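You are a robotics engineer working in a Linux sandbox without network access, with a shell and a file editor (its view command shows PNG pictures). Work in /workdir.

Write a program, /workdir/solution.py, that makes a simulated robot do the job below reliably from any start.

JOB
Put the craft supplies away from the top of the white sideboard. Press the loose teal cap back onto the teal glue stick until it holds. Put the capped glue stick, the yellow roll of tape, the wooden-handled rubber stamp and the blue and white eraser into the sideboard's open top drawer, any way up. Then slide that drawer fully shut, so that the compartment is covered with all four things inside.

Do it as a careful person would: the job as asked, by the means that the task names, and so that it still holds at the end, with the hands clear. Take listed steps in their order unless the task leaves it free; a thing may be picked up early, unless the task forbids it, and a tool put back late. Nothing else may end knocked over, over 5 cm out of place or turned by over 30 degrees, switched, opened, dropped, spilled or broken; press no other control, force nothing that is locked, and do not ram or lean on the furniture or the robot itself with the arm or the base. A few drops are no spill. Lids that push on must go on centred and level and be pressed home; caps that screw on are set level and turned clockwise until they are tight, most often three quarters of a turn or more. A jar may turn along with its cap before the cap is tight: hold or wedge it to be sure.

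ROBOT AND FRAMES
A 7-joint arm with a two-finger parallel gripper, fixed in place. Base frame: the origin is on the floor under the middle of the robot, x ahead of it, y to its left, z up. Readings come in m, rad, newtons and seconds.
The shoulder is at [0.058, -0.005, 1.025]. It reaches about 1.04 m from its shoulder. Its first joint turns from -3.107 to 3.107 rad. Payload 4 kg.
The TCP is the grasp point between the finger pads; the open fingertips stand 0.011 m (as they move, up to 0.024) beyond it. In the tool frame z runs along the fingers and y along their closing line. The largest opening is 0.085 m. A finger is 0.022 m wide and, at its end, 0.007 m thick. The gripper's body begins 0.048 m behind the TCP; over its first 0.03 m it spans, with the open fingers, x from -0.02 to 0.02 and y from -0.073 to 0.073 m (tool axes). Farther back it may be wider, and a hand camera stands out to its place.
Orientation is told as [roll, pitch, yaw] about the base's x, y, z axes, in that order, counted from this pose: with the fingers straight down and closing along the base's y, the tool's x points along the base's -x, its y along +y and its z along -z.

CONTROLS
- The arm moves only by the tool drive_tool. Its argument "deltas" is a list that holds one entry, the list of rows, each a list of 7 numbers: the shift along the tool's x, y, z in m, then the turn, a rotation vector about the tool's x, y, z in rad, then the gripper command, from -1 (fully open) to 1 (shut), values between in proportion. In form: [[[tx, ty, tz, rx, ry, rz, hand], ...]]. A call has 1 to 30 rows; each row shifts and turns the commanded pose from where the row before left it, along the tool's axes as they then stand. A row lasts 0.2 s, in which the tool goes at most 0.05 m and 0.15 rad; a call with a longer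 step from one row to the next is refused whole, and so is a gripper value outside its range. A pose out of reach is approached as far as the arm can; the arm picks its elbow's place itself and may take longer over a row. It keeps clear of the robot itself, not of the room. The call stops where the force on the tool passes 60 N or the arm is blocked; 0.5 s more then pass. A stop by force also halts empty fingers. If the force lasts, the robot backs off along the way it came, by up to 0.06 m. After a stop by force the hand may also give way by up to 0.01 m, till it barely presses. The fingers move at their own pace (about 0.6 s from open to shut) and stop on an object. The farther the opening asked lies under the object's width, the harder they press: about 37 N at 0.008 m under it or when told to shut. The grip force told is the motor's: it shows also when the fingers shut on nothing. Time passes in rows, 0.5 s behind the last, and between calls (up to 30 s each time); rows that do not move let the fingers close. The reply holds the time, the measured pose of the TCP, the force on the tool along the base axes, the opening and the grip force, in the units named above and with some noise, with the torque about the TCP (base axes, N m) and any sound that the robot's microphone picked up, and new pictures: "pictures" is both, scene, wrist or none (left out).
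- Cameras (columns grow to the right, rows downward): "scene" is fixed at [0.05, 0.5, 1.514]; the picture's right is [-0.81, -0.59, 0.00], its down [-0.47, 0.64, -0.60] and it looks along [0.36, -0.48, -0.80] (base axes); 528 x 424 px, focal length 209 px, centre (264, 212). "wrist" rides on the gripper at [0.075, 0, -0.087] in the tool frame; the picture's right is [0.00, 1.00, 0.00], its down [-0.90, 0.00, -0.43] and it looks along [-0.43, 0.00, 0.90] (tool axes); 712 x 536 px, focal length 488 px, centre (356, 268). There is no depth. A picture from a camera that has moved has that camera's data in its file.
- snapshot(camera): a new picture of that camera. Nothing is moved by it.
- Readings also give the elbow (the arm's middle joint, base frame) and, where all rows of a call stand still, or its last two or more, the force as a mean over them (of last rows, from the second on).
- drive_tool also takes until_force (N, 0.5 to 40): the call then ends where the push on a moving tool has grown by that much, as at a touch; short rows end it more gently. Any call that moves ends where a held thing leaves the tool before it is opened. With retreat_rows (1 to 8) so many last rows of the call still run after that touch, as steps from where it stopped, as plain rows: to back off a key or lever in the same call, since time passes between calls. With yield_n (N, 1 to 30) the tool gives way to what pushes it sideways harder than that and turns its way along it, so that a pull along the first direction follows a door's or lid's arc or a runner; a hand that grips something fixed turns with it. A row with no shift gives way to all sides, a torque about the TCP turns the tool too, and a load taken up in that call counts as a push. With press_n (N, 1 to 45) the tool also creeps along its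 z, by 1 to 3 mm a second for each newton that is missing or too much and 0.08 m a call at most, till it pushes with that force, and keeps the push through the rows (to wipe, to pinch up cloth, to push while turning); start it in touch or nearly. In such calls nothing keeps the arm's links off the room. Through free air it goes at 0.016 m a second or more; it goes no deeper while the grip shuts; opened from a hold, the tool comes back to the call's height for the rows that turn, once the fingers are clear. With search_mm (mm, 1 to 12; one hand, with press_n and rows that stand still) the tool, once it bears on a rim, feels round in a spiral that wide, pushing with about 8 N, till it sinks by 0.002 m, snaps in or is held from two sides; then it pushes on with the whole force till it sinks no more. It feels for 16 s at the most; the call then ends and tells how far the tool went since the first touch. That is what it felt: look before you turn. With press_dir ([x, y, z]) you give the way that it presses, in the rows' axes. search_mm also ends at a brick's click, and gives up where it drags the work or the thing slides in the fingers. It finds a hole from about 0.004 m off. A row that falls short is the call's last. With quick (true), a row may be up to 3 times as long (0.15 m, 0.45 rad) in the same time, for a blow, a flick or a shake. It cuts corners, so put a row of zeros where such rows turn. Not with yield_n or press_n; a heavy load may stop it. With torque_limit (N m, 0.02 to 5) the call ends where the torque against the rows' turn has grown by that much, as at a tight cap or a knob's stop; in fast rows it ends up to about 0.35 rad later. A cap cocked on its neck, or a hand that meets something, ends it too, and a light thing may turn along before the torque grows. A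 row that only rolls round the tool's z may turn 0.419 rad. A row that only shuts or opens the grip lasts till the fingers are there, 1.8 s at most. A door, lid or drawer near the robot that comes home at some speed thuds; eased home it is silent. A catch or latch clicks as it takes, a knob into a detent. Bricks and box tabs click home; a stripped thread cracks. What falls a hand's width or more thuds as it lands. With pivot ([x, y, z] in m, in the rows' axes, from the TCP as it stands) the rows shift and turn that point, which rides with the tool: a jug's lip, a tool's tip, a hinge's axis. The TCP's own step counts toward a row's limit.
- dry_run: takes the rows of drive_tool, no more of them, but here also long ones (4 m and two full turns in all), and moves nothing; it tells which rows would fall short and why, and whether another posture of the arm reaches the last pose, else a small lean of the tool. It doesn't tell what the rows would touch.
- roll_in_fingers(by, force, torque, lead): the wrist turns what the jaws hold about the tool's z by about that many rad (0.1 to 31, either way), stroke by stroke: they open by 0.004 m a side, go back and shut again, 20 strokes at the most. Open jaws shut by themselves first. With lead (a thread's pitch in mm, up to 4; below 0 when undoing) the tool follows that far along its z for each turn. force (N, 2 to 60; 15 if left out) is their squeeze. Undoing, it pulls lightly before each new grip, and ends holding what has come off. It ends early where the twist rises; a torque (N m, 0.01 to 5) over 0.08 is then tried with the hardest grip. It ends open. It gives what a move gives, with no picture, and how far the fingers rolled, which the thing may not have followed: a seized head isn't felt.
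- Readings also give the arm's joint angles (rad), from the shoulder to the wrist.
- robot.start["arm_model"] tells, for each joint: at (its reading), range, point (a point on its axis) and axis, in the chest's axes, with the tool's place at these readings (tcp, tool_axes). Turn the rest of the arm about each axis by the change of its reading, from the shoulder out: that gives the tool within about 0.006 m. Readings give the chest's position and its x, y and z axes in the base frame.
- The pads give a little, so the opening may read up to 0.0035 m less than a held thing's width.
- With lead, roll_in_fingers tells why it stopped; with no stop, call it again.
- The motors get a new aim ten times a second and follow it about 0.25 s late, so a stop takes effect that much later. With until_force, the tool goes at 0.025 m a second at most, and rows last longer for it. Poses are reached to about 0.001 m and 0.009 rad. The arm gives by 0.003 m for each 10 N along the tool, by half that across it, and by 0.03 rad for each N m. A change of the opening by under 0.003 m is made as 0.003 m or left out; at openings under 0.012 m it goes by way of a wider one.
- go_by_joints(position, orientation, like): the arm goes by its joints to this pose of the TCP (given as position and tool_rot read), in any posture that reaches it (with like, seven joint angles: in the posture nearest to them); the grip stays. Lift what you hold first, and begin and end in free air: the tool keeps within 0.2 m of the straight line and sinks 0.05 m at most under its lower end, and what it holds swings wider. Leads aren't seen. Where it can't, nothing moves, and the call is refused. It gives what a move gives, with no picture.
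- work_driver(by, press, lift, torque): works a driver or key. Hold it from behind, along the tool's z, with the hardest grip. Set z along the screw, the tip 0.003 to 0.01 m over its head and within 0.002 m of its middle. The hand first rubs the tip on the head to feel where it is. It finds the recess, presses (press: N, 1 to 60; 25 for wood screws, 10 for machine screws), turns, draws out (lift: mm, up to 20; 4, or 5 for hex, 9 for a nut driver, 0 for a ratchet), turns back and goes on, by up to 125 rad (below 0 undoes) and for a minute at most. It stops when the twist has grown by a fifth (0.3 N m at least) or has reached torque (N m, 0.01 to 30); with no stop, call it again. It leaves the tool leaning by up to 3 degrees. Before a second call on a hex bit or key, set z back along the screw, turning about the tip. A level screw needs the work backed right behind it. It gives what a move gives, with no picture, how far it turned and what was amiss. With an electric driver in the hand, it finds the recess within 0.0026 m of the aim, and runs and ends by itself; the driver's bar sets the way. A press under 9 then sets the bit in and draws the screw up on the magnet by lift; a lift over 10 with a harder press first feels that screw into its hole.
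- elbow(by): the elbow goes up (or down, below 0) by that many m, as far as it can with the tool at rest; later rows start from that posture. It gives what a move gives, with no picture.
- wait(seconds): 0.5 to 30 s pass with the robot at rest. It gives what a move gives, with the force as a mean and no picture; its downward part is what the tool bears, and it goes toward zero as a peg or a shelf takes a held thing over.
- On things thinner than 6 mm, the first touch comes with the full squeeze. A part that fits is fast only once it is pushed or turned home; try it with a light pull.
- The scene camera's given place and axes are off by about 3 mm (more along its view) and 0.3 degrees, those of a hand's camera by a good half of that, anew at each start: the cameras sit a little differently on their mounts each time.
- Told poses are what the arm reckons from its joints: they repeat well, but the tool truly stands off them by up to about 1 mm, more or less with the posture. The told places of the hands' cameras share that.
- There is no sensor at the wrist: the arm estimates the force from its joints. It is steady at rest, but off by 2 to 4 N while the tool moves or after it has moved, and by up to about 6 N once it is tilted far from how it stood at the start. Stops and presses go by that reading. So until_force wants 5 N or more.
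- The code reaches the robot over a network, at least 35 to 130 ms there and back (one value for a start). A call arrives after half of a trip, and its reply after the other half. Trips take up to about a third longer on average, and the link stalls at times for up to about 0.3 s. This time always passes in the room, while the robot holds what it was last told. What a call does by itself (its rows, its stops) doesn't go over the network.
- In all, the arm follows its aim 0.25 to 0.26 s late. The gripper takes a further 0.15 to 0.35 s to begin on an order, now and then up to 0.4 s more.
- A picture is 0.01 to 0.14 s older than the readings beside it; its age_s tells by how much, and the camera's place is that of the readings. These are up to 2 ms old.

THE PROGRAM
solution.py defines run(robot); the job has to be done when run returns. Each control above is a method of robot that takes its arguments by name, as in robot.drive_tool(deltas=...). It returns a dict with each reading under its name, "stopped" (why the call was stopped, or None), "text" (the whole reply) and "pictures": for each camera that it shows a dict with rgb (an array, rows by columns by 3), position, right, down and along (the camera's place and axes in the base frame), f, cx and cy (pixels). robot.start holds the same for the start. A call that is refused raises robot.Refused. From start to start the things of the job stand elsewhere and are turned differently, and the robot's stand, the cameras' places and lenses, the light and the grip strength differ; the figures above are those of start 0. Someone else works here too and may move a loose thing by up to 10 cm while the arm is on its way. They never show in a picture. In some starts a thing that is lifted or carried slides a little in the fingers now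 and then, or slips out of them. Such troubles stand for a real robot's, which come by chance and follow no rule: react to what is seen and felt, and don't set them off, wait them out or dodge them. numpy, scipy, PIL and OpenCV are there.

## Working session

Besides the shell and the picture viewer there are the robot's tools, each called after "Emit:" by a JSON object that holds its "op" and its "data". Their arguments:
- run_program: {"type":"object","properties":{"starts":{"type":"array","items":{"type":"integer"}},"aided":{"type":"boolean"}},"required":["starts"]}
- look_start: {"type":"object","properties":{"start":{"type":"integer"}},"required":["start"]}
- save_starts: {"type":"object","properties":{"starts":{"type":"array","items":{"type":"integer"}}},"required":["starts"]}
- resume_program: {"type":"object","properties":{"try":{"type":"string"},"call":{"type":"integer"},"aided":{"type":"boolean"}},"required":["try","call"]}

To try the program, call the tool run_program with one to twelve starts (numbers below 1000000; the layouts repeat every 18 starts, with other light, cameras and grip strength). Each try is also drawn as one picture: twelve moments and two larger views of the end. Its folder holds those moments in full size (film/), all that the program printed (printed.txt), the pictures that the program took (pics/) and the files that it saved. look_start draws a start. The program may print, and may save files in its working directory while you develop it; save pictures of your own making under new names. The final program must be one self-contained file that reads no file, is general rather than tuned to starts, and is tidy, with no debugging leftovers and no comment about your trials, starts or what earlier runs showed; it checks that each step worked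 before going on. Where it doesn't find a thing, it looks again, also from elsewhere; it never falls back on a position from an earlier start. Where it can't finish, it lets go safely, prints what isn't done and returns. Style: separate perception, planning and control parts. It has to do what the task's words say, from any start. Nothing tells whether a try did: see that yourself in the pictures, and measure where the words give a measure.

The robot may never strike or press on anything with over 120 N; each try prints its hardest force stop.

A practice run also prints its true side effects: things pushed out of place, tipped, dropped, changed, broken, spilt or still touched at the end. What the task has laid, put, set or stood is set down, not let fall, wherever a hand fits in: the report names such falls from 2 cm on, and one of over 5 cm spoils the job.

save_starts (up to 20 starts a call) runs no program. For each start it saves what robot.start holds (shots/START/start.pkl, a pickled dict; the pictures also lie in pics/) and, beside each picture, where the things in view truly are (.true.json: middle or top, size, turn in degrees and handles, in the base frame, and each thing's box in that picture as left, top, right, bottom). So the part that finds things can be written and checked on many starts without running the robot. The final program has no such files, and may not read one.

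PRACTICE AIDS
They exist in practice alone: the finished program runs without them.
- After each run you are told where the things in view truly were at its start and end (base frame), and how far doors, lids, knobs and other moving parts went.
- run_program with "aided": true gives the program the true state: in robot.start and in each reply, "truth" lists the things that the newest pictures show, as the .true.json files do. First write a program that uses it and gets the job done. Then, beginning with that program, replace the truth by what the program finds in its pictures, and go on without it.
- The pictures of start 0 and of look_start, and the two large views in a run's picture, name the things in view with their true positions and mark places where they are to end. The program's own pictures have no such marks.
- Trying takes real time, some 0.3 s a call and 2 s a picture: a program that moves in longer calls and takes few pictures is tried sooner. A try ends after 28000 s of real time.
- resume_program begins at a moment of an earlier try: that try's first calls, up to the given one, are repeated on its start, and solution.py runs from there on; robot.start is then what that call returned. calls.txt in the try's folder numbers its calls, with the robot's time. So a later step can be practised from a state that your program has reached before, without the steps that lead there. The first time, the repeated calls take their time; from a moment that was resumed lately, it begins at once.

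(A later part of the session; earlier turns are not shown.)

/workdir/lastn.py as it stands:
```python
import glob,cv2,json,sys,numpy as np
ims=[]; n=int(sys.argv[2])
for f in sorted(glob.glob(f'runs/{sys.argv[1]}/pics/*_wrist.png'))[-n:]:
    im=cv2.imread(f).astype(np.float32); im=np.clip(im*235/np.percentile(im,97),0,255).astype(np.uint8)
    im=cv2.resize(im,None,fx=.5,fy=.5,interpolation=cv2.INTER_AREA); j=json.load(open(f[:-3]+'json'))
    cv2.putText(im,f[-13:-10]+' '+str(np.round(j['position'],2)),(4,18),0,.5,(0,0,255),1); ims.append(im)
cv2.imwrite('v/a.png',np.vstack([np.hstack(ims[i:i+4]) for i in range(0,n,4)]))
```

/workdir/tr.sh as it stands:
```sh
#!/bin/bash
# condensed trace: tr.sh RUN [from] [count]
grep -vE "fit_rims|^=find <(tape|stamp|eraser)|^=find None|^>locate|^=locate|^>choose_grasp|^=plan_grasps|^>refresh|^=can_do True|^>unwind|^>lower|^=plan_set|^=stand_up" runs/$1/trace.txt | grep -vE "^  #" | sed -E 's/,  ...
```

Emit:
{"op": "run_program", "data": {"starts": [9,10,11,12,13,14,15,16,17], "aided": true}}

```text
start 9: the program ran to its end; ended at 578 s after 229 calls; force stops 0; side effects: none; picture: runs/056_start9/film.png
truly, at the start (base frame, m): glue stick middle [0.706, 0.202, 0.842], turned 42.0 degrees; washi tape roll middle [0.764, 0.2, 0.807], turned 17.0 degrees; top sideboard drawer inside top [0.58, 0.17, 0.576], turned -90.0 degrees; rubber stamp middle [0.792, 0.043, 0.839], turned 97.0 degrees; eraser middle [0.878, -0.087, 0.806], turned -151.0 degrees; top sideboard drawer middle [0.518, 0.17, 0.628], slid to 0.28 (shut 0.0, open 0.348); sponge middle [0.728, -0.21, 0.816]; glue stick cap middle [0.684, 0.15, 0.812], turned 0.0 degrees
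truly, at the end (base frame, m): top sideboard drawer middle [0.798, 0.17, 0.628], slid to -0.0 (shut 0.0, open 0.348); kitchen scale tare button middle [0.666, 0.385, 0.819], slid to -0.0 (shut 0.0, open 0.002); kitchen scale middle [0.752, 0.44, 0.809], turned -90.0 degrees; measuring jug middle [0.921, 0.23, 0.872], turned -60.0 degrees; art brush middle [0.926, 0.043, 0.924], turned 94.0 degrees; water mister middle [0.962, 0.44, 0.912], turned -90.0 degrees; art brush middle [0.937, 0.05, 0.926], turned 98.0 degrees; tall glass middle [0.94, 0.028, 0.875], turned 0.0 degrees; art brush middle [0.954, 0.045, 0.926], turned 50.0 degrees
truly, parts that move: top sideboard drawer slides from 0 (shut) to 348 (open) mm: 280 at the start, -0 to 280 on the way, -0 at the end; kitchen scale tare button slides from 0 (shut) to 2 (open) mm: -0 at the start, -0 to -0 on the way, -0 at the end; book press crank turns from 0 (shut) to 2520 (open) degrees: 0.1 at the start, 0.1 to 0.1 on the way, 0.1 at the end; Advent journal cover turns from 0 (shut) to 175 (open) degrees: -0 at the start, -0 to -0 on the way, -0 at the end; middle sideboard drawer slides from 0 (shut) to 348 (open) mm: 0 at the start, 0 to 0 on the way, 0 at the end; left sideboard door turns from 0 (shut) to 108 (open) degrees: 0 at the start, 0 to 0 on the way, 0 at the end
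DROP cap onto tape [0.14 0.02 0.84]
DROP cap  [0.07 0.01 0.96]
Trying again: the cap slipped out of the fingers.
DROP glue stick  [0.01 0.05 0.88]
Trying again: the glue stick slipped out of the fingers.
DROP eraser  [ 0.08 -0.21  0.85]
Trying again: the eraser slipped out of the fingers.
All done.

start 10: the program ran to its end; ended at 2053 s after 1068 calls; force stops 0; side effects: none; picture: runs/056_start10/film.png
truly, at the start (base frame, m): glue stick middle [0.071, 0.83, 0.842], turned -101.0 degrees; washi tape roll middle [0.067, 0.664, 0.807], turned 62.0 degrees; rubber stamp middle [0.284, 0.756, 0.839], turned 107.0 degrees; eraser middle [0.243, 0.679, 0.806], turned -40.0 degrees; top sideboard drawer middle [0.13, 0.518, 0.628], slid to 0.28 (shut 0.0, open 0.348)
truly, at the end (base frame, m): glue stick middle [0.071, 0.83, 0.842], turned -101.0 degrees; washi tape roll middle [0.067, 0.664, 0.807], turned 62.0 degrees; rubber stamp middle [0.284, 0.756, 0.839], turned 107.0 degrees; eraser middle [0.243, 0.679, 0.806], turned -40.0 degrees; top sideboard drawer middle [0.13, 0.518, 0.628], slid to 0.28 (shut 0.0, open 0.348); glue stick cap middle [-0.021, 0.799, 0.812], turned 146.0 degrees; kitchen scale tare button middle [-0.146, 0.712, 0.819], slid to -0.0 (shut 0.0, open 0.002); measuring jug middle [0.009, 0.968, 0.872], turned 30.0 degrees; kitchen scale middle [-0.201, 0.798, 0.809], turned 0.0 degrees; water mister middle [-0.201, 1.008, 0.912], turned 0.0 degrees; tall glass middle [0.211, 0.986, 0.875], turned 90.0 degrees
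truly, parts that move: top sideboard drawer slides from 0 (shut) to 348 (open) mm: 280 at the start, 280 to 280 on the way, 280 at the end; kitchen scale tare button slides from 0 (shut) to 2 (open) mm: -0 at the start, -0 to -0 on the way, -0 at the end; Advent journal cover turns from 0 (shut) to 175 (open) degrees: -0 at the start, -0 to -0 on the way, -0 at the end; middle sideboard drawer slides from 0 (shut) to 348 (open) mm: 0 at the start, 0 to 0 on the way, 0 at the end; book press platen slides from 0 (shut) to 56 (open) mm: 0 at the start, 0 to 0 on the way, 0 at the end
DROP cap  [0.15 0.08 0.9 ]
Trying again: the cap slipped out of the fingers.
Trying again: the cap would not stand up.
Trying again: the cap would not stand up.
Trying again: the cap would not stand up.
Trying again: the cap would not stand up.
Trying again: the cap would not stand up.
Trying again: the cap would not stand up.
Giving up: the cap would not stand up.
Not done: the cap is not on the glue stick; the glue stick is not in the drawer; the tape is not in the drawer; the stamp is not in the drawer; the eraser is not in the drawer; the drawer is not shut.

start 11: the program ran to its end; ended at 544 s after 241 calls; force stops 0; side effects: none; picture: runs/056_start11/film.png
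truly, at the start (base frame, m): glue stick middle [0.822, 0.006, 0.842], turned -35.0 degrees; washi tape roll middle [0.737, -0.074, 0.807], turned 36.0 degrees; top sideboard drawer inside top [0.58, -0.18, 0.576], turned -90.0 degrees; rubber stamp middle [0.67, -0.364, 0.839], turned 8.0 degrees; eraser middle [0.721, -0.211, 0.806], turned -64.0 degrees; top sideboard drawer middle [0.518, -0.18, 0.628], slid to 0.28 (shut 0.0, open 0.348); kitchen scale tare button middle [0.712, 0.101, 0.819], slid to -0.0 (shut 0.0, open 0.002)
truly, at the end (base frame, m): top sideboard drawer middle [0.798, -0.18, 0.628], slid to -0.0 (shut 0.0, open 0.348); sponge middle [0.728, -0.56, 0.816]; art brush middle [0.972, -0.241, 0.924], turned 94.0 degrees; tall glass middle [0.986, -0.256, 0.875], turned 0.0 degrees; art brush middle [1.0, -0.239, 0.926], turned 50.0 degrees; art brush middle [1.006, -0.25, 0.926], turned 18.0 degrees
truly, parts that move: top sideboard drawer slides from 0 (shut) to 348 (open) mm: 280 at the start, -0 to 280 on the way, -0 at the end; kitchen scale tare button slides from 0 (shut) to 2 (open) mm: -0 at the start, -0 to -0 on the way, -0 at the end; Advent journal cover turns from 0 (shut) to 175 (open) degrees: -0 at the start, -0 to -0 on the way, -0 at the end; book press platen slides from 0 (shut) to 56 (open) mm: 0 at the start, 0 to 0 on the way, 0 at the end; book press crank turns from 0 (shut) to 2520 (open) degrees: 0.1 at the start, 0.1 to 0.1 on the way, 0.1 at the end; middle sideboard drawer slides from 0 (shut) to 348 (open) mm: 0 at the start, 0 to 0 on the way, 0 at the end; right sideboard door turns from 0 (shut) to 108 (open) degrees: 0 at the start, 0 to 0 on the way, 0 at the end; left sideboard door turns from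 0 (shut) to 108 (open) degrees: 0 at the start, 0 to 0 on the way, 0 at the end
DROP cap onto tape [0.11 0.1  0.83]
Trying again: the cap has shifted in the fingers.
DROP cap  [0.14 0.19 0.86]
Trying again: the cap slipped out of the fingers.
DROP glue stick  [0.16 0.17 0.91]
Trying again: the glue stick slipped out of the fingers.
DROP stamp  [ 0.   -0.11  0.88]
Trying again: the stamp slipped out of the fingers.
Trying again: the eraser slipped out of the fingers.
All done.

start 12: the program ran to its end; ended at 340 s after 150 calls; force stops 0; side effects: none; picture: runs/056_start12/film.png
truly, at the start (base frame, m): glue stick middle [0.26, -0.658, 0.842], turned 30.0 degrees; washi tape roll middle [0.465, -0.471, 0.807], turned -179.0 degrees; rubber stamp middle [0.48, -0.632, 0.839], turned 44.0 degrees; eraser middle [0.211, -0.857, 0.806], turned 123.0 degrees; top sideboard drawer middle [0.239, -0.494, 0.628], slid to 0.28 (shut 0.0, open 0.348)
truly, at the end (base frame, m): top sideboard drawer middle [0.437, -0.692, 0.628], slid to -0.0 (shut 0.0, open 0.348); sponge middle [0.119, -0.911, 0.816]; kitchen scale middle [0.651, -0.524, 0.809], turned -135.0 degrees; measuring jug middle [0.624, -0.792, 0.872], turned -105.0 degrees
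truly, parts that move: top sideboard drawer slides from 0 (shut) to 348 (open) mm: 280 at the start, -0 to 280 on the way, -0 at the end; kitchen scale tare button slides from 0 (shut) to 2 (open) mm: -0 at the start, -0 to -0 on the way, -0 at the end; book press crank turns from 0 (shut) to 2520 (open) degrees: 0.1 at the start, 0.1 to 0.1 on the way, 0.1 at the end; Advent journal cover turns from 0 (shut) to 175 (open) degrees: -0 at the start, -0 to -0 on the way, -0 at the end; middle sideboard drawer slides from 0 (shut) to 348 (open) mm: 0 at the start, 0 to 0 on the way, 0 at the end; book press platen slides from 0 (shut) to 56 (open) mm: 0 at the start, 0 to 0 on the way, 0 at the end; right sideboard door turns from 0 (shut) to 108 (open) degrees: 0 at the start, 0 to 0 on the way, 0 at the end; left sideboard door turns from 0 (shut) to 108 (open) degrees: 0 at the start, 0 to 0 on the way, 0 at the end
DROP cap  [ 0.08 -0.05  0.82]
Trying again: the fingers did not close on the eraser as they should.
DROP eraser  [ 0.09 -0.13  0.84]
Trying again: the eraser slipped out of the fingers.
All done.

start 13: the program ran to its end; ended at 477 s after 206 calls; force stops 0; side effects: none; picture: runs/056_start13/film.png
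truly, at the start (base frame, m): glue stick middle [0.62, 0.428, 0.842], turned -42.0 degrees; washi tape roll middle [0.76, 0.264, 0.807], turned -24.0 degrees; top sideboard drawer inside top [0.502, 0.318, 0.576], turned -45.0 degrees; rubber stamp middle [0.73, 0.373, 0.839], turned 143.0 degrees; eraser middle [0.839, 0.301, 0.806], turned -31.0 degrees; top sideboard drawer middle [0.458, 0.274, 0.628], slid to 0.28 (shut 0.0, open 0.348)
truly, at the end (base frame, m): top sideboard drawer middle [0.657, 0.472, 0.628], slid to -0.0 (shut 0.0, open 0.348); sponge middle [0.875, 0.154, 0.816]; kitchen scale middle [0.569, 0.56, 0.809], turned -45.0 degrees; measuring jug middle [0.838, 0.531, 0.872], turned -15.0 degrees; tall glass middle [0.993, 0.401, 0.875], turned 45.0 degrees; Advent journal cover middle [1.039, 0.287, 0.819], turned to -0.0 degrees (shut 0.0, open 175.0); Advent journal middle [1.038, 0.289, 0.81], turned -45.0 degrees
truly, parts that move: top sideboard drawer slides from 0 (shut) to 348 (open) mm: 280 at the start, -0 to 280 on the way, -0 at the end; kitchen scale tare button slides from 0 (shut) to 2 (open) mm: -0 at the start, -0 to -0 on the way, -0 at the end; book press crank turns from 0 (shut) to 2520 (open) degrees: 0.1 at the start, 0.1 to 0.1 on the way, 0.1 at the end; book press platen slides from 0 (shut) to 56 (open) mm: 0 at the start, 0 to 0 on the way, 0 at the end; Advent journal cover turns from 0 (shut) to 175 (open) degrees: -0 at the start, -0 to -0 on the way, -0 at the end; middle sideboard drawer slides from 0 (shut) to 348 (open) mm: 0 at the start, 0 to 0 on the way, 0 at the end; right sideboard door turns from 0 (shut) to 108 (open) degrees: 0 at the start, 0 to 0 on the way, 0 at the end; left sideboard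 door turns from 0 (shut) to 108 (open) degrees: 0 at the start, 0 to 0 on the way, 0 at the end
DROP cap  [ 0.07 -0.09  0.89]
Trying again: the cap slipped out of the fingers.
DROP glue stick  [ 0.02 -0.02  0.89]
Trying again: the glue stick slipped out of the fingers.
DROP glue stick  [-0.   -0.01  0.85]
Trying again: the glue stick slipped out of the fingers.
DROP tape  [ 0.06 -0.16  0.85]
Trying again: the tape slipped out of the fingers.
All done.

start 14: the program ran to its end; ended at 510 s after 230 calls; force stops 0; side effects: thread spool tipped; thread spool was pushed out of place; glue stick was dropped, not set down; glue stick was let fall 28 cm into its place; picture: runs/056_start14/film.png
truly, at the start (base frame, m): glue stick middle [0.695, 0.17, 0.842], turned -30.0 degrees; washi tape roll middle [0.694, 0.237, 0.807], turned 23.0 degrees; top sideboard drawer inside top [0.58, 0.27, 0.576], turned -90.0 degrees; rubber stamp middle [0.83, 0.116, 0.839], turned 83.0 degrees; eraser middle [0.774, -0.009, 0.806], turned 75.0 degrees; top sideboard drawer middle [0.518, 0.27, 0.628], slid to 0.28 (shut 0.0, open 0.348)
truly, at the end (base frame, m): top sideboard drawer middle [0.798, 0.27, 0.628], slid to -0.0 (shut 0.0, open 0.348); kitchen scale tare button middle [0.712, 0.357, 0.819], slid to -0.0 (shut 0.0, open 0.002); kitchen scale middle [0.798, 0.412, 0.809], turned -90.0 degrees; measuring jug middle [0.968, 0.201, 0.872], turned -60.0 degrees; sponge middle [0.728, -0.11, 0.816]
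truly, parts that move: top sideboard drawer slides from 0 (shut) to 348 (open) mm: 280 at the start, -0 to 280 on the way, -0 at the end; kitchen scale tare button slides from 0 (shut) to 2 (open) mm: -0 at the start, -0 to -0 on the way, -0 at the end; book press platen slides from 0 (shut) to 56 (open) mm: 0 at the start, 0 to 0 on the way, 0 at the end; Advent journal cover turns from 0 (shut) to 175 (open) degrees: -0 at the start, -0 to -0 on the way, -0 at the end; middle sideboard drawer slides from 0 (shut) to 348 (open) mm: 0 at the start, 0 to 0 on the way, 0 at the end; left sideboard door turns from 0 (shut) to 108 (open) degrees: 0 at the start, 0 to 0 on the way, 0 at the end
DROP cap  [ 0.03 -0.14  0.84]
Trying again: the cap slipped out of the fingers.
DROP glue stick  [ 0.05 -0.09  0.89]
Trying again: the glue stick slipped out of the fingers.
DROP glue stick onto tape [ 0.06 -0.03  0.87]
DROP glue stick  [-0.   -0.03  0.91]
Trying again: the glue stick slipped out of the fingers.
DROP stamp onto eraser [ 0.13 -0.29  0.87]
DROP stamp  [ 0.1  -0.23  0.9 ]
Trying again: the stamp slipped out of the fingers.
Trying again: the stamp slipped out of the fingers.
Trying again: the fingers met something on their way to the stamp.
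All done.

start 15: the program ran to its end; ended at 568 s after 224 calls; force stops 0; side effects: none; picture: runs/056_start15/film.png
truly, at the start (base frame, m): glue stick middle [0.271, -0.683, 0.842], turned -91.0 degrees; washi tape roll middle [0.334, -0.608, 0.807], turned 70.0 degrees; top sideboard drawer inside top [0.32, -0.53, 0.576], turned -180.0 degrees; rubber stamp middle [0.151, -0.741, 0.839], turned -55.0 degrees; eraser middle [0.035, -0.85, 0.806], turned -26.0 degrees; top sideboard drawer middle [0.32, -0.468, 0.628], slid to 0.28 (shut 0.0, open 0.348); sponge middle [-0.06, -0.678, 0.816]
truly, at the end (base frame, m): top sideboard drawer middle [0.32, -0.748, 0.628], slid to -0.0 (shut 0.0, open 0.348); kitchen scale tare button middle [0.413, -0.662, 0.819], slid to -0.0 (shut 0.0, open 0.002); kitchen scale middle [0.468, -0.748, 0.809], turned -180.0 degrees; measuring jug middle [0.258, -0.918, 0.872], turned -150.0 degrees; sponge middle [-0.06, -0.678, 0.816]
truly, parts that move: top sideboard drawer slides from 0 (shut) to 348 (open) mm: 280 at the start, -0 to 280 on the way, -0 at the end; kitchen scale tare button slides from 0 (shut) to 2 (open) mm: -0 at the start, -0 to -0 on the way, -0 at the end; book press crank turns from 0 (shut) to 2520 (open) degrees: 0.1 at the start, 0.1 to 0.1 on the way, 0.1 at the end; book press platen slides from 0 (shut) to 56 (open) mm: 0 at the start, 0 to 0 on the way, 0 at the end; Advent journal cover turns from 0 (shut) to 175 (open) degrees: -0 at the start, -0 to -0 on the way, -0 at the end; left sideboard door turns from 0 (shut) to 108 (open) degrees: 0 at the start, 0 to 0 on the way, 0 at the end
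DROP cap  [ 0.09 -0.14  0.9 ]
Trying again: the cap slipped out of the fingers.
DROP glue stick  [ 0.08 -0.23  0.88]
Trying again: the glue stick slipped out of the fingers.
All done.

start 16: the program ran to its end; ended at 610 s after 243 calls; force stops 0; side effects: none; picture: runs/056_start16/film.png
truly, at the start (base frame, m): glue stick middle [0.807, 0.119, 0.842], turned 118.0 degrees; washi tape roll middle [0.784, 0.202, 0.807], turned -48.0 degrees; top sideboard drawer inside top [0.58, 0.07, 0.576], turned -90.0 degrees; rubber stamp middle [0.672, 0.019, 0.839], turned 180.0 degrees; eraser middle [0.808, -0.076, 0.806], turned -132.0 degrees; top sideboard drawer middle [0.518, 0.07, 0.628], slid to 0.28 (shut 0.0, open 0.348); kitchen scale tare button middle [0.768, 0.285, 0.819], slid to -0.0 (shut 0.0, open 0.002); glue stick cap middle [0.786, 0.05, 0.812], turned 0.0 degrees
truly, at the end (base frame, m): top sideboard drawer middle [0.798, 0.07, 0.628], slid to -0.0 (shut 0.0, open 0.348); kitchen scale tare button middle [0.768, 0.285, 0.819], slid to -0.0 (shut 0.0, open 0.002); kitchen scale middle [0.854, 0.34, 0.809], turned -90.0 degrees
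truly, parts that move: top sideboard drawer slides from 0 (shut) to 348 (open) mm: 280 at the start, -0 to 280 on the way, -0 at the end; kitchen scale tare button slides from 0 (shut) to 2 (open) mm: -0 at the start, -0 to -0 on the way, -0 at the end; Advent journal cover turns from 0 (shut) to 175 (open) degrees: -0 at the start, -0 to -0 on the way, -0 at the end; book press crank turns from 0 (shut) to 2520 (open) degrees: 0.1 at the start, 0.1 to 0.1 on the way, 0.1 at the end; book press platen slides from 0 (shut) to 56 (open) mm: 0 at the start, 0 to 0 on the way, 0 at the end; middle sideboard drawer slides from 0 (shut) to 348 (open) mm: 0 at the start, 0 to 0 on the way, 0 at the end
DROP cap onto eraser [ 0.18 -0.14  0.83]
DROP cap  [ 0.18 -0.14  0.84]
Trying again: the cap slipped out of the fingers.
Trying again: the cap is not upright.
Trying again: the tape has been moved.
DROP tape  [-0.02  0.04  0.85]
Trying again: the tape slipped out of the fingers.
All done.

start 17: the program ran to its end; ended at 992 s after 403 calls; force stops 0; side effects: none; picture: runs/056_start17/film.png
truly, at the start (base frame, m): glue stick middle [0.203, -0.696, 0.842], turned -122.0 degrees; washi tape roll middle [0.279, -0.775, 0.807], turned -92.0 degrees; top sideboard drawer inside top [0.27, -0.58, 0.576], turned 180.0 degrees; rubber stamp middle [0.099, -0.679, 0.839], turned 92.0 degrees; top sideboard drawer middle [0.27, -0.518, 0.628], slid to 0.28 (shut 0.0, open 0.348)
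truly, at the end (base frame, m): rubber stamp middle [-0.012, -0.82, 0.822], turned -126.0 degrees; top sideboard drawer middle [0.27, -0.518, 0.628], slid to 0.28 (shut 0.0, open 0.348); sponge middle [-0.11, -0.728, 0.816]; tall glass middle [0.02, -0.986, 0.875], turned -90.0 degrees; Advent journal cover middle [-0.132, -0.938, 0.819], turned to -0.0 degrees (shut 0.0, open 175.0); Advent journal middle [-0.13, -0.938, 0.81], turned 180.0 degrees; measuring jug middle [0.221, -0.968, 0.872], turned -150.0 degrees; desk lamp cord middle [-0.21, -1.042, 0.817]; desk lamp middle [-0.37, -0.864, 1.028], turned 180.0 degrees
truly, parts that move: top sideboard drawer slides from 0 (shut) to 348 (open) mm: 280 at the start, 280 to 280 on the way, 280 at the end; kitchen scale tare button slides from 0 (shut) to 2 (open) mm: -0 at the start, -0 to -0 on the way, -0 at the end; book press crank turns from 0 (shut) to 2520 (open) degrees: 0.1 at the start, 0.1 to 0.1 on the way, 0.1 at the end; book press platen slides from 0 (shut) to 56 (open) mm: 0 at the start, 0 to 0 on the way, 0 at the end; Advent journal cover turns from 0 (shut) to 175 (open) degrees: -0 at the start, -0 to -0 on the way, -0 at the end; right sideboard door turns from 0 (shut) to 108 (open) degrees: 0 at the start, 0 to 0 on the way, 0 at the end
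DROP stamp  [ 0.08 -0.27  0.9 ]
Trying again: the stamp slipped out of the fingers.
DROP cap onto eraser [ 0.16 -0.2   0.83]
DROP cap  [ 0.11 -0.16  0.89]
Trying again: the cap slipped out of the fingers.
DROP glue stick  [-0.01 -0.05  0.9 ]
Trying again: the glue stick slipped out of the fingers.
DROP glue stick  [-0.13  0.03  0.61]
Trying again: the glue stick slipped out of the fingers.
DROP tape onto eraser [ 0.16 -0.21  0.84]
Trying again: the tape slipped out of the fingers.
Trying again: the fingers did not close on the stamp as they should.
Trying again: the fingers did not close on the stamp as they should.
Trying again: the fingers did not close on the stamp as they should.
Trying again: the fingers did not close on the stamp as they should.
Trying again: the fingers did not close on the stamp as they should.
Trying again: the fingers did not close on the stamp as they should.
Trying again: the fingers did not close on the stamp as they should.
Giving up: the fingers did not close on the stamp as they should.
Not done: the stamp is not in the drawer; the eraser is not in the drawer; the drawer is not shut.
```

```bash
cd /workdir && grep -n "note DROP" runs/056_start10/trace.txt; bash tr.sh 056_start10 1 400 150 | grep -A70 "note DROP" | grep -v "^>sidestep\|^=match\|^=neighbour_in_way None\|^=stick_by\|^>let_go\|^>pick\|^>take"
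```

```text
93:note DROP cap  [0.1518, 0.0799, 0.9037]
note DROP cap  [0.1518,0.0799,0.9037]
!measure_fit Trouble the cap slipped out of the fingers
!cap_stick Trouble the cap slipped out of the fingers
>cap_stick _
>study _ <cap [0.0721,0.8327,0.886] up1.00 L0.00> [0.074] 0.01
  TRUTH glue stick cap [0.049,0.785,0.823] -> [-0.047,0.888,0.812] tilt 180
>stand_up _ cap
>survey _ 0
=find <cap [-0.0477,0.8932,0.812] up-1.00 L0.85>
=find <open glue stick [0.0706,0.8361,0.8418] up1.00 L0.82>
=find <cap [-0.0477,0.8932,0.812] up-1.00 L0.85>
=find <cap [-0.0475,0.8934,0.812] up-1.00 L0.84>
=find <open glue stick [0.0706,0.8359,0.8418] up1.00 L0.83>
=find <cap [-0.0475,0.8934,0.812] up-1.00 L0.84>
>study _ <cap [-0.0475,0.8934,0.812] up-1.00 L0.84> [0 0.01 ..]
=find <cap [-0.0462,0.891,0.812] up-1.00 L0.88>
=study <cap [-0.0462,0.891,0.812] up-1.00 L0.88>
=choose_grasp <grasp <[-0.0447,0.8825,0.8278] [1.75,0.75,-0.0]> 0.026 0.052 cr0.7>
=find <cap [-0.0463,0.8913,0.812] up-1.00 L0.88>
=refresh <cap [-0.0463,0.8913,0.812] up-1.00 L0.88>
=choose_grasp <grasp <[-0.0448,0.8828,0.8278] [1.75,0.75,-0.0]> 0.026 0.052 cr0.7>
>set_down _ [[[0.4892,0.6813,0.8] 11.38] [[0.4592,0.6813,0.8] 3.297] ..] [-1.224 -1.109 ..] _
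>study _ <cap [-0.0513,0.8613,0.8119] up-1.00 L0.00>
  TRUTH glue stick cap [-0.047,0.888,0.812] -> [-0.049,0.858,0.812] tilt 180
=find <cap [-0.0482,0.8609,0.812] up-1.00 L0.86>
=find <cap [-0.0482,0.8609,0.812] up-1.00 L0.87>
=study <cap [-0.0482,0.8609,0.812] up-1.00 L0.87>
=choose_grasp <grasp <[-0.0439,0.8534,0.8278] [2.09,0.75,0.0]> 0.026 0.052 cr0.0>
=find <cap [-0.0494,0.8611,0.812] up-1.00 L0.86>
=refresh <cap [-0.0494,0.8611,0.812] up-1.00 L0.87>
=choose_grasp <grasp <[-0.0451,0.8536,0.8278] [2.09,0.75,0.0]> 0.026 0.052 cr0.0>
>set_down _ [[[0.4892,0.6813,0.8] 11.35] [[0.4592,0.6813,0.8] 3.264] ..] [-1.224 -1.109 ..] _
  TEXT out of reach,approached as far as the arm can: row 1
>study _ <cap [-0.0512,0.8309,0.8119] up-1.00 L0.00>
  TRUTH glue stick cap [-0.049,0.858,0.812] -> [-0.049,0.829,0.812] tilt 180
=find <cap [-0.0477,0.8318,0.812] up-1.00 L0.88>
=study <cap [-0.0477,0.8318,0.812] up-1.00 L0.88>
=choose_grasp <grasp <[-0.0426,0.8257,0.8284] [2.27,0.65,0.0]> 0.026 0.052 cr0.0>
=find <cap [-0.0497,0.8318,0.812] up-1.00 L0.90>
=refresh <cap [-0.0497,0.8318,0.812] up-1.00 L0.88>
=choose_grasp <grasp <[-0.0446,0.8257,0.8284] [2.27,0.65,0.0]> 0.026 0.052 cr0.0>
>set_down _ [[[0.4892,0.6813,0.8] 11.32] [[0.4592,0.6813,0.8] 3.238] ..] [-1.224 -1.109 ..] _
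>study _ <cap [-0.02,0.8015,0.812] up-1.00 L0.00>
  TRUTH glue stick cap [-0.049,0.829,0.812] -> [-0.02,0.799,0.812] tilt 180
=find <cap [-0.0184,0.8019,0.812] up-1.00 L0.89>
=find <cap [-0.0183,0.8017,0.812] up-1.00 L0.89>
=study <cap [-0.0183,0.8017,0.812] up-1.00 L0.89>
```

```bash
cd /workdir && grep -A200 "^>stow _ stamp" runs/056_start17/trace.txt | grep -E "^=study|^=choose|^=refresh|^!take|w0.0[0-4]|=match|TRUTH" | cut -c1-150 | head -30; python lastn.py 056_start17 8
```

```text
  TRUTH washi tape roll [0.066, -0.797, 0.819] -> [0.12, -0.561, 0.583] tilt 0
=study <stamp [-0.0084, -0.8037, 0.8234] up-0.32 L0.75>
=choose_grasp <grasp <[-0.0172, -0.8157, 0.8286] [-2.21, 0.45, 0.0]> 0.032 0.058 cr11.5>
=refresh <stamp [-0.008, -0.8044, 0.8234] up-0.32 L0.75>
=choose_grasp <grasp <[-0.0168, -0.8163, 0.8286] [-2.21, 0.45, 0.0]> 0.032 0.058 cr11.5>
=match [0.9191 0.9998]
  #225 5 t538.1 p[-0.0166, -0.8158, 0.828] w0.0398 F[0.55, -1.54, 1.98] q[-1.6, 1.2, 0.1, 0.5, 0.2, 1.0, -0.7]   g18.8 
!take Trouble the fingers did not close on the stamp as they should
=study <stamp [-0.0077, -0.804, 0.8234] up-0.32 L0.76>
=choose_grasp <grasp <[-0.015, -0.8141, 0.8266] [-2.2, 0.85, 0.0]> 0.032 0.058 cr13.2>
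=refresh <stamp [-0.0078, -0.8041, 0.8234] up-0.32 L0.76>
=choose_grasp <grasp <[-0.0152, -0.8142, 0.8266] [-2.2, 0.85, 0.0]> 0.032 0.058 cr13.3>
=match [0.902 0.9997]
  #248 5 t598.0 p[-0.0156, -0.8157, 0.8315] w0.0386 F[-0.62, 0.37, 9.1] q[-1.1, 1.2, 0.9, 1.1, -0.4, 0.4, -0.6]   g19.8 
!take Trouble the fingers did not close on the stamp as they should
=study <stamp [-0.009, -0.806, 0.8234] up-0.32 L0.75>
=choose_grasp <grasp <[-0.0177, -0.8181, 0.8286] [-2.2, 0.45, 0.0]> 0.032 0.058 cr11.5>
=refresh <stamp [-0.0086, -0.8067, 0.8234] up-0.32 L0.75>
=choose_grasp <grasp <[-0.0174, -0.8187, 0.8286] [-2.2, 0.45, 0.0]> 0.032 0.058 cr11.5>
=match [0.9136 0.9998]
  #274 5 t663.5 p[-0.0164, -0.8187, 0.8275] w0.0398 F[0.17, -0.97, 1.21] q[-1.5, 1.3, 0.5, 0.5, -0.2, 1.1, -0.6]   g18.9 
!take Trouble the fingers did not close on the stamp as they should
=study <stamp [-0.0077, -0.8066, 0.8234] up-0.32 L0.76>
=choose_grasp <grasp <[-0.0152, -0.8166, 0.8266] [-2.21, 0.85, -0.0]> 0.032 0.058 cr13.0>
=refresh <stamp [-0.0082, -0.807, 0.8234] up-0.32 L0.76>
=choose_grasp <grasp <[-0.0157, -0.817, 0.8266] [-2.21, 0.85, -0.0]> 0.032 0.058 cr13.1>
=match [0.9098 0.9997]
  #299 5 t727.5 p[-0.0154, -0.8178, 0.8308] w0.0386 F[-1.65, 5.06, 7.79] q[-1.2, 1.2, 0.8, 1.1, -0.2, 0.4, -0.8]   g19.6 
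!take Trouble the fingers did not close on the stamp as they should
=study <stamp [-0.0089, -0.8088, 0.8234] up-0.32 L0.75>
```

View /workdir/v/a.png

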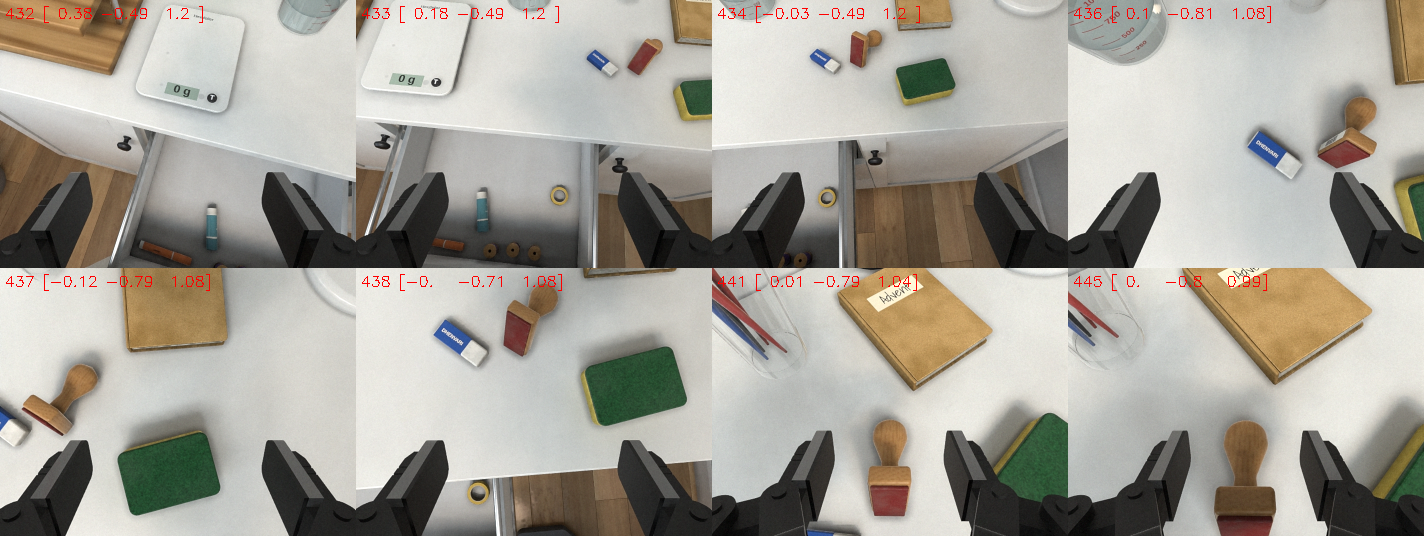

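```bash
cd /workdir && ls && wc -l src/*.py && cat build.py && cat x_rand.py x_cfg.py
```

```text
__pycache__
b195.pkl
b199.pkl
build.py
collect.py
dev.py
drops.py
dump.py
dump2.py
e1.py
e10.py
e2.py
e3.py
e4.py
e5.py
e6.py
e7.py
e8.py
e9.py
ed.py
ev.sh
explib.py
final_v1.py
final_v2.py
final_v3.py
final_v4.py
final_v5.py
last.py
lastn.py
lib.py
lib_old.py
logsheet.py
meas.py
neckpairs.pkl
neckres.pkl
o0.txt
o1.txt
pics
pics.py
pv.py
runs
s107.pkl
scenes.pkl
sheet.py
short.sh
shots
solution.py
src
src_v1
src_v5
st.py
start0
t1.py
t10.py
t107.py
t11.py
t12.py
t13.py
t14.py
t140.py
t141.py
t142.py
t143.py
t15.py
t159.py
t16.py
t17.py
t18.py
t19.py
t195.py
t195b.py
t2.py
t20.py
t21.py
t22.py
t23.py
t24.py
t25.py
t26.py
t27.py
t28.py
t29.py
t3.py
t30.pkl
t30.py
t31.py
t4.py
t5.py
t55.py
t56.py
t57.py
t6.py
t7.py
t8.py
t9.py
t_coarse.py
tcl.py
tcrowd.py
tr.sh
trace.txt
troom.py
truthlib.py
v
x_aside.py
x_cap.py
x_cfg.py
x_drop.py
x_flip.py
x_hook.py
x_mast.py
x_mode.py
x_mover.py
x_open.py
x_peck.py
x_rand.py
x_res.py
x_slip.py
x_stuck.py
    95 src/a_head.py
   191 src/b_models.py
   142 src/c_view.py
   111 src/d_board.py
   206 src/e_find.py
   144 src/f_rims.py
   419 src/g_plan.py
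   162 src/h_arm.py
   514 src/i_job.py
    63 src/z_dev.py
  2047 total
import sys,glob
src=''.join(open(f).read() for f in sorted(glob.glob('/workdir/src/[a-y]_*.py')))
open('/workdir/lib.py','w').write(src)
if len(sys.argv)>1:
    if sys.argv[1]=='dev': src+=open('/workdir/src/z_dev.py').read()
    for f in sys.argv[2:]: src+=open(f).read()
    open('/workdir/solution.py','w').write(src)

# practice only: let go of things at random moments of a carry
_P=globals().get('_P',0.55); _ONTO=globals().get('_ONTO',0.0)
_S={'rng':None,'plan':None,'done':set()}
_take=Job.take
def _take2(self,kind,*a):
    _take(self,kind,*a)
    if _S['rng'] is None: _S['rng']=np.random.default_rng(int(abs(self.board.frame.p[0]+self.board.opening)*1e6))
    rng=_S['rng']; _S['plan']=None
    if kind.name in _S['done'] or rng.random()>(1 if kind is CAP else _P): return
    _S['done'].add(kind.name)
    low=[t for t in self.things.values() if t.kind in (TAPE,ERASER) and self.board.level(t)==self.board.TOP]
    if low and rng.random()<_ONTO:
        t=low[int(rng.integers(len(low)))]; arm=self.arm; h=self.in_hand(arm.pose)
        goal=arm.aim.shifted([*(t.middle[:2]-h.middle[:2]+rng.normal(0,.005,2)),0.015+rng.uniform(.003,.015)])
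        if self.surroundings.without(t).crowding([goal],hand_points(self.arm.width+.01,self.held))<6 and arm.can_do(self.route(goal)):
            self.travel(goal); _drop(self,'onto '+t.kind.name)
    _S['plan']=[self,rng.uniform(0.0,0.15 if kind is CAP else _FAR)]
Job.take=_take2
def _drop(self,why=''):
    arm=self.arm; _S['plan']=None; rng=_S['rng']
    if not why:
        y,p,r=attitude_angles(arm.aim.R); g=Pose(arm.aim.p+rng.uniform(.015,.04)*UP,attitude(y,p+rng.uniform(-.5,.5),r+rng.uniform(-.25,.25)))
        if self.surroundings.crowding([g],self.hand_points)<3 and arm.can_do([g]): self.move(g)
    _say('note DROP',self.held.kind.name,why,_short(self.board.frame.inner(self.in_hand(arm.pose).middle)))
    print('DROP',self.held.kind.name,why,np.round(self.board.frame.inner(self.in_hand(arm.pose).middle),2))
    arm.asked=arm.width+0.008; arm.drive([],4); arm.asked=0.0; arm.drive([],4); self.check_hold()
_adrive=Arm.drive
def _drive2(self,poses,rest=0,pictures='none',**limits):
    plan=_S['plan']
    if plan and plan[0].held and poses and not limits:
        run=np.cumsum([np.linalg.norm(b.p-a.p) for a,b in zip([self.aim]+poses,poses)])
        k=int(np.searchsorted(run,plan[1]))
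        if k<len(poses)-1:
            _S['plan']=None; _adrive(self,poses[:k+1]); 
            if plan[0].held and not self.lost_hold: _drop(plan[0])
            return _adrive(self,poses[k+1:],rest,pictures)
        plan[1]-=run[-1]
    return _adrive(self,poses,rest,pictures,**limits)
Arm.drive=_drive2

_press=Job.press_cap
def _press2(self,rim):
    r=_press(self,rim)
    if r and _S['rng'].random()<_PS: _S['plan']=[self,_S['rng'].uniform(0,.08)]
    else: _S['plan']=None
    return r
Job.press_cap=_press2

_P=0.35; _ONTO=0.4; _FAR=0.15; _PS=0.5
```

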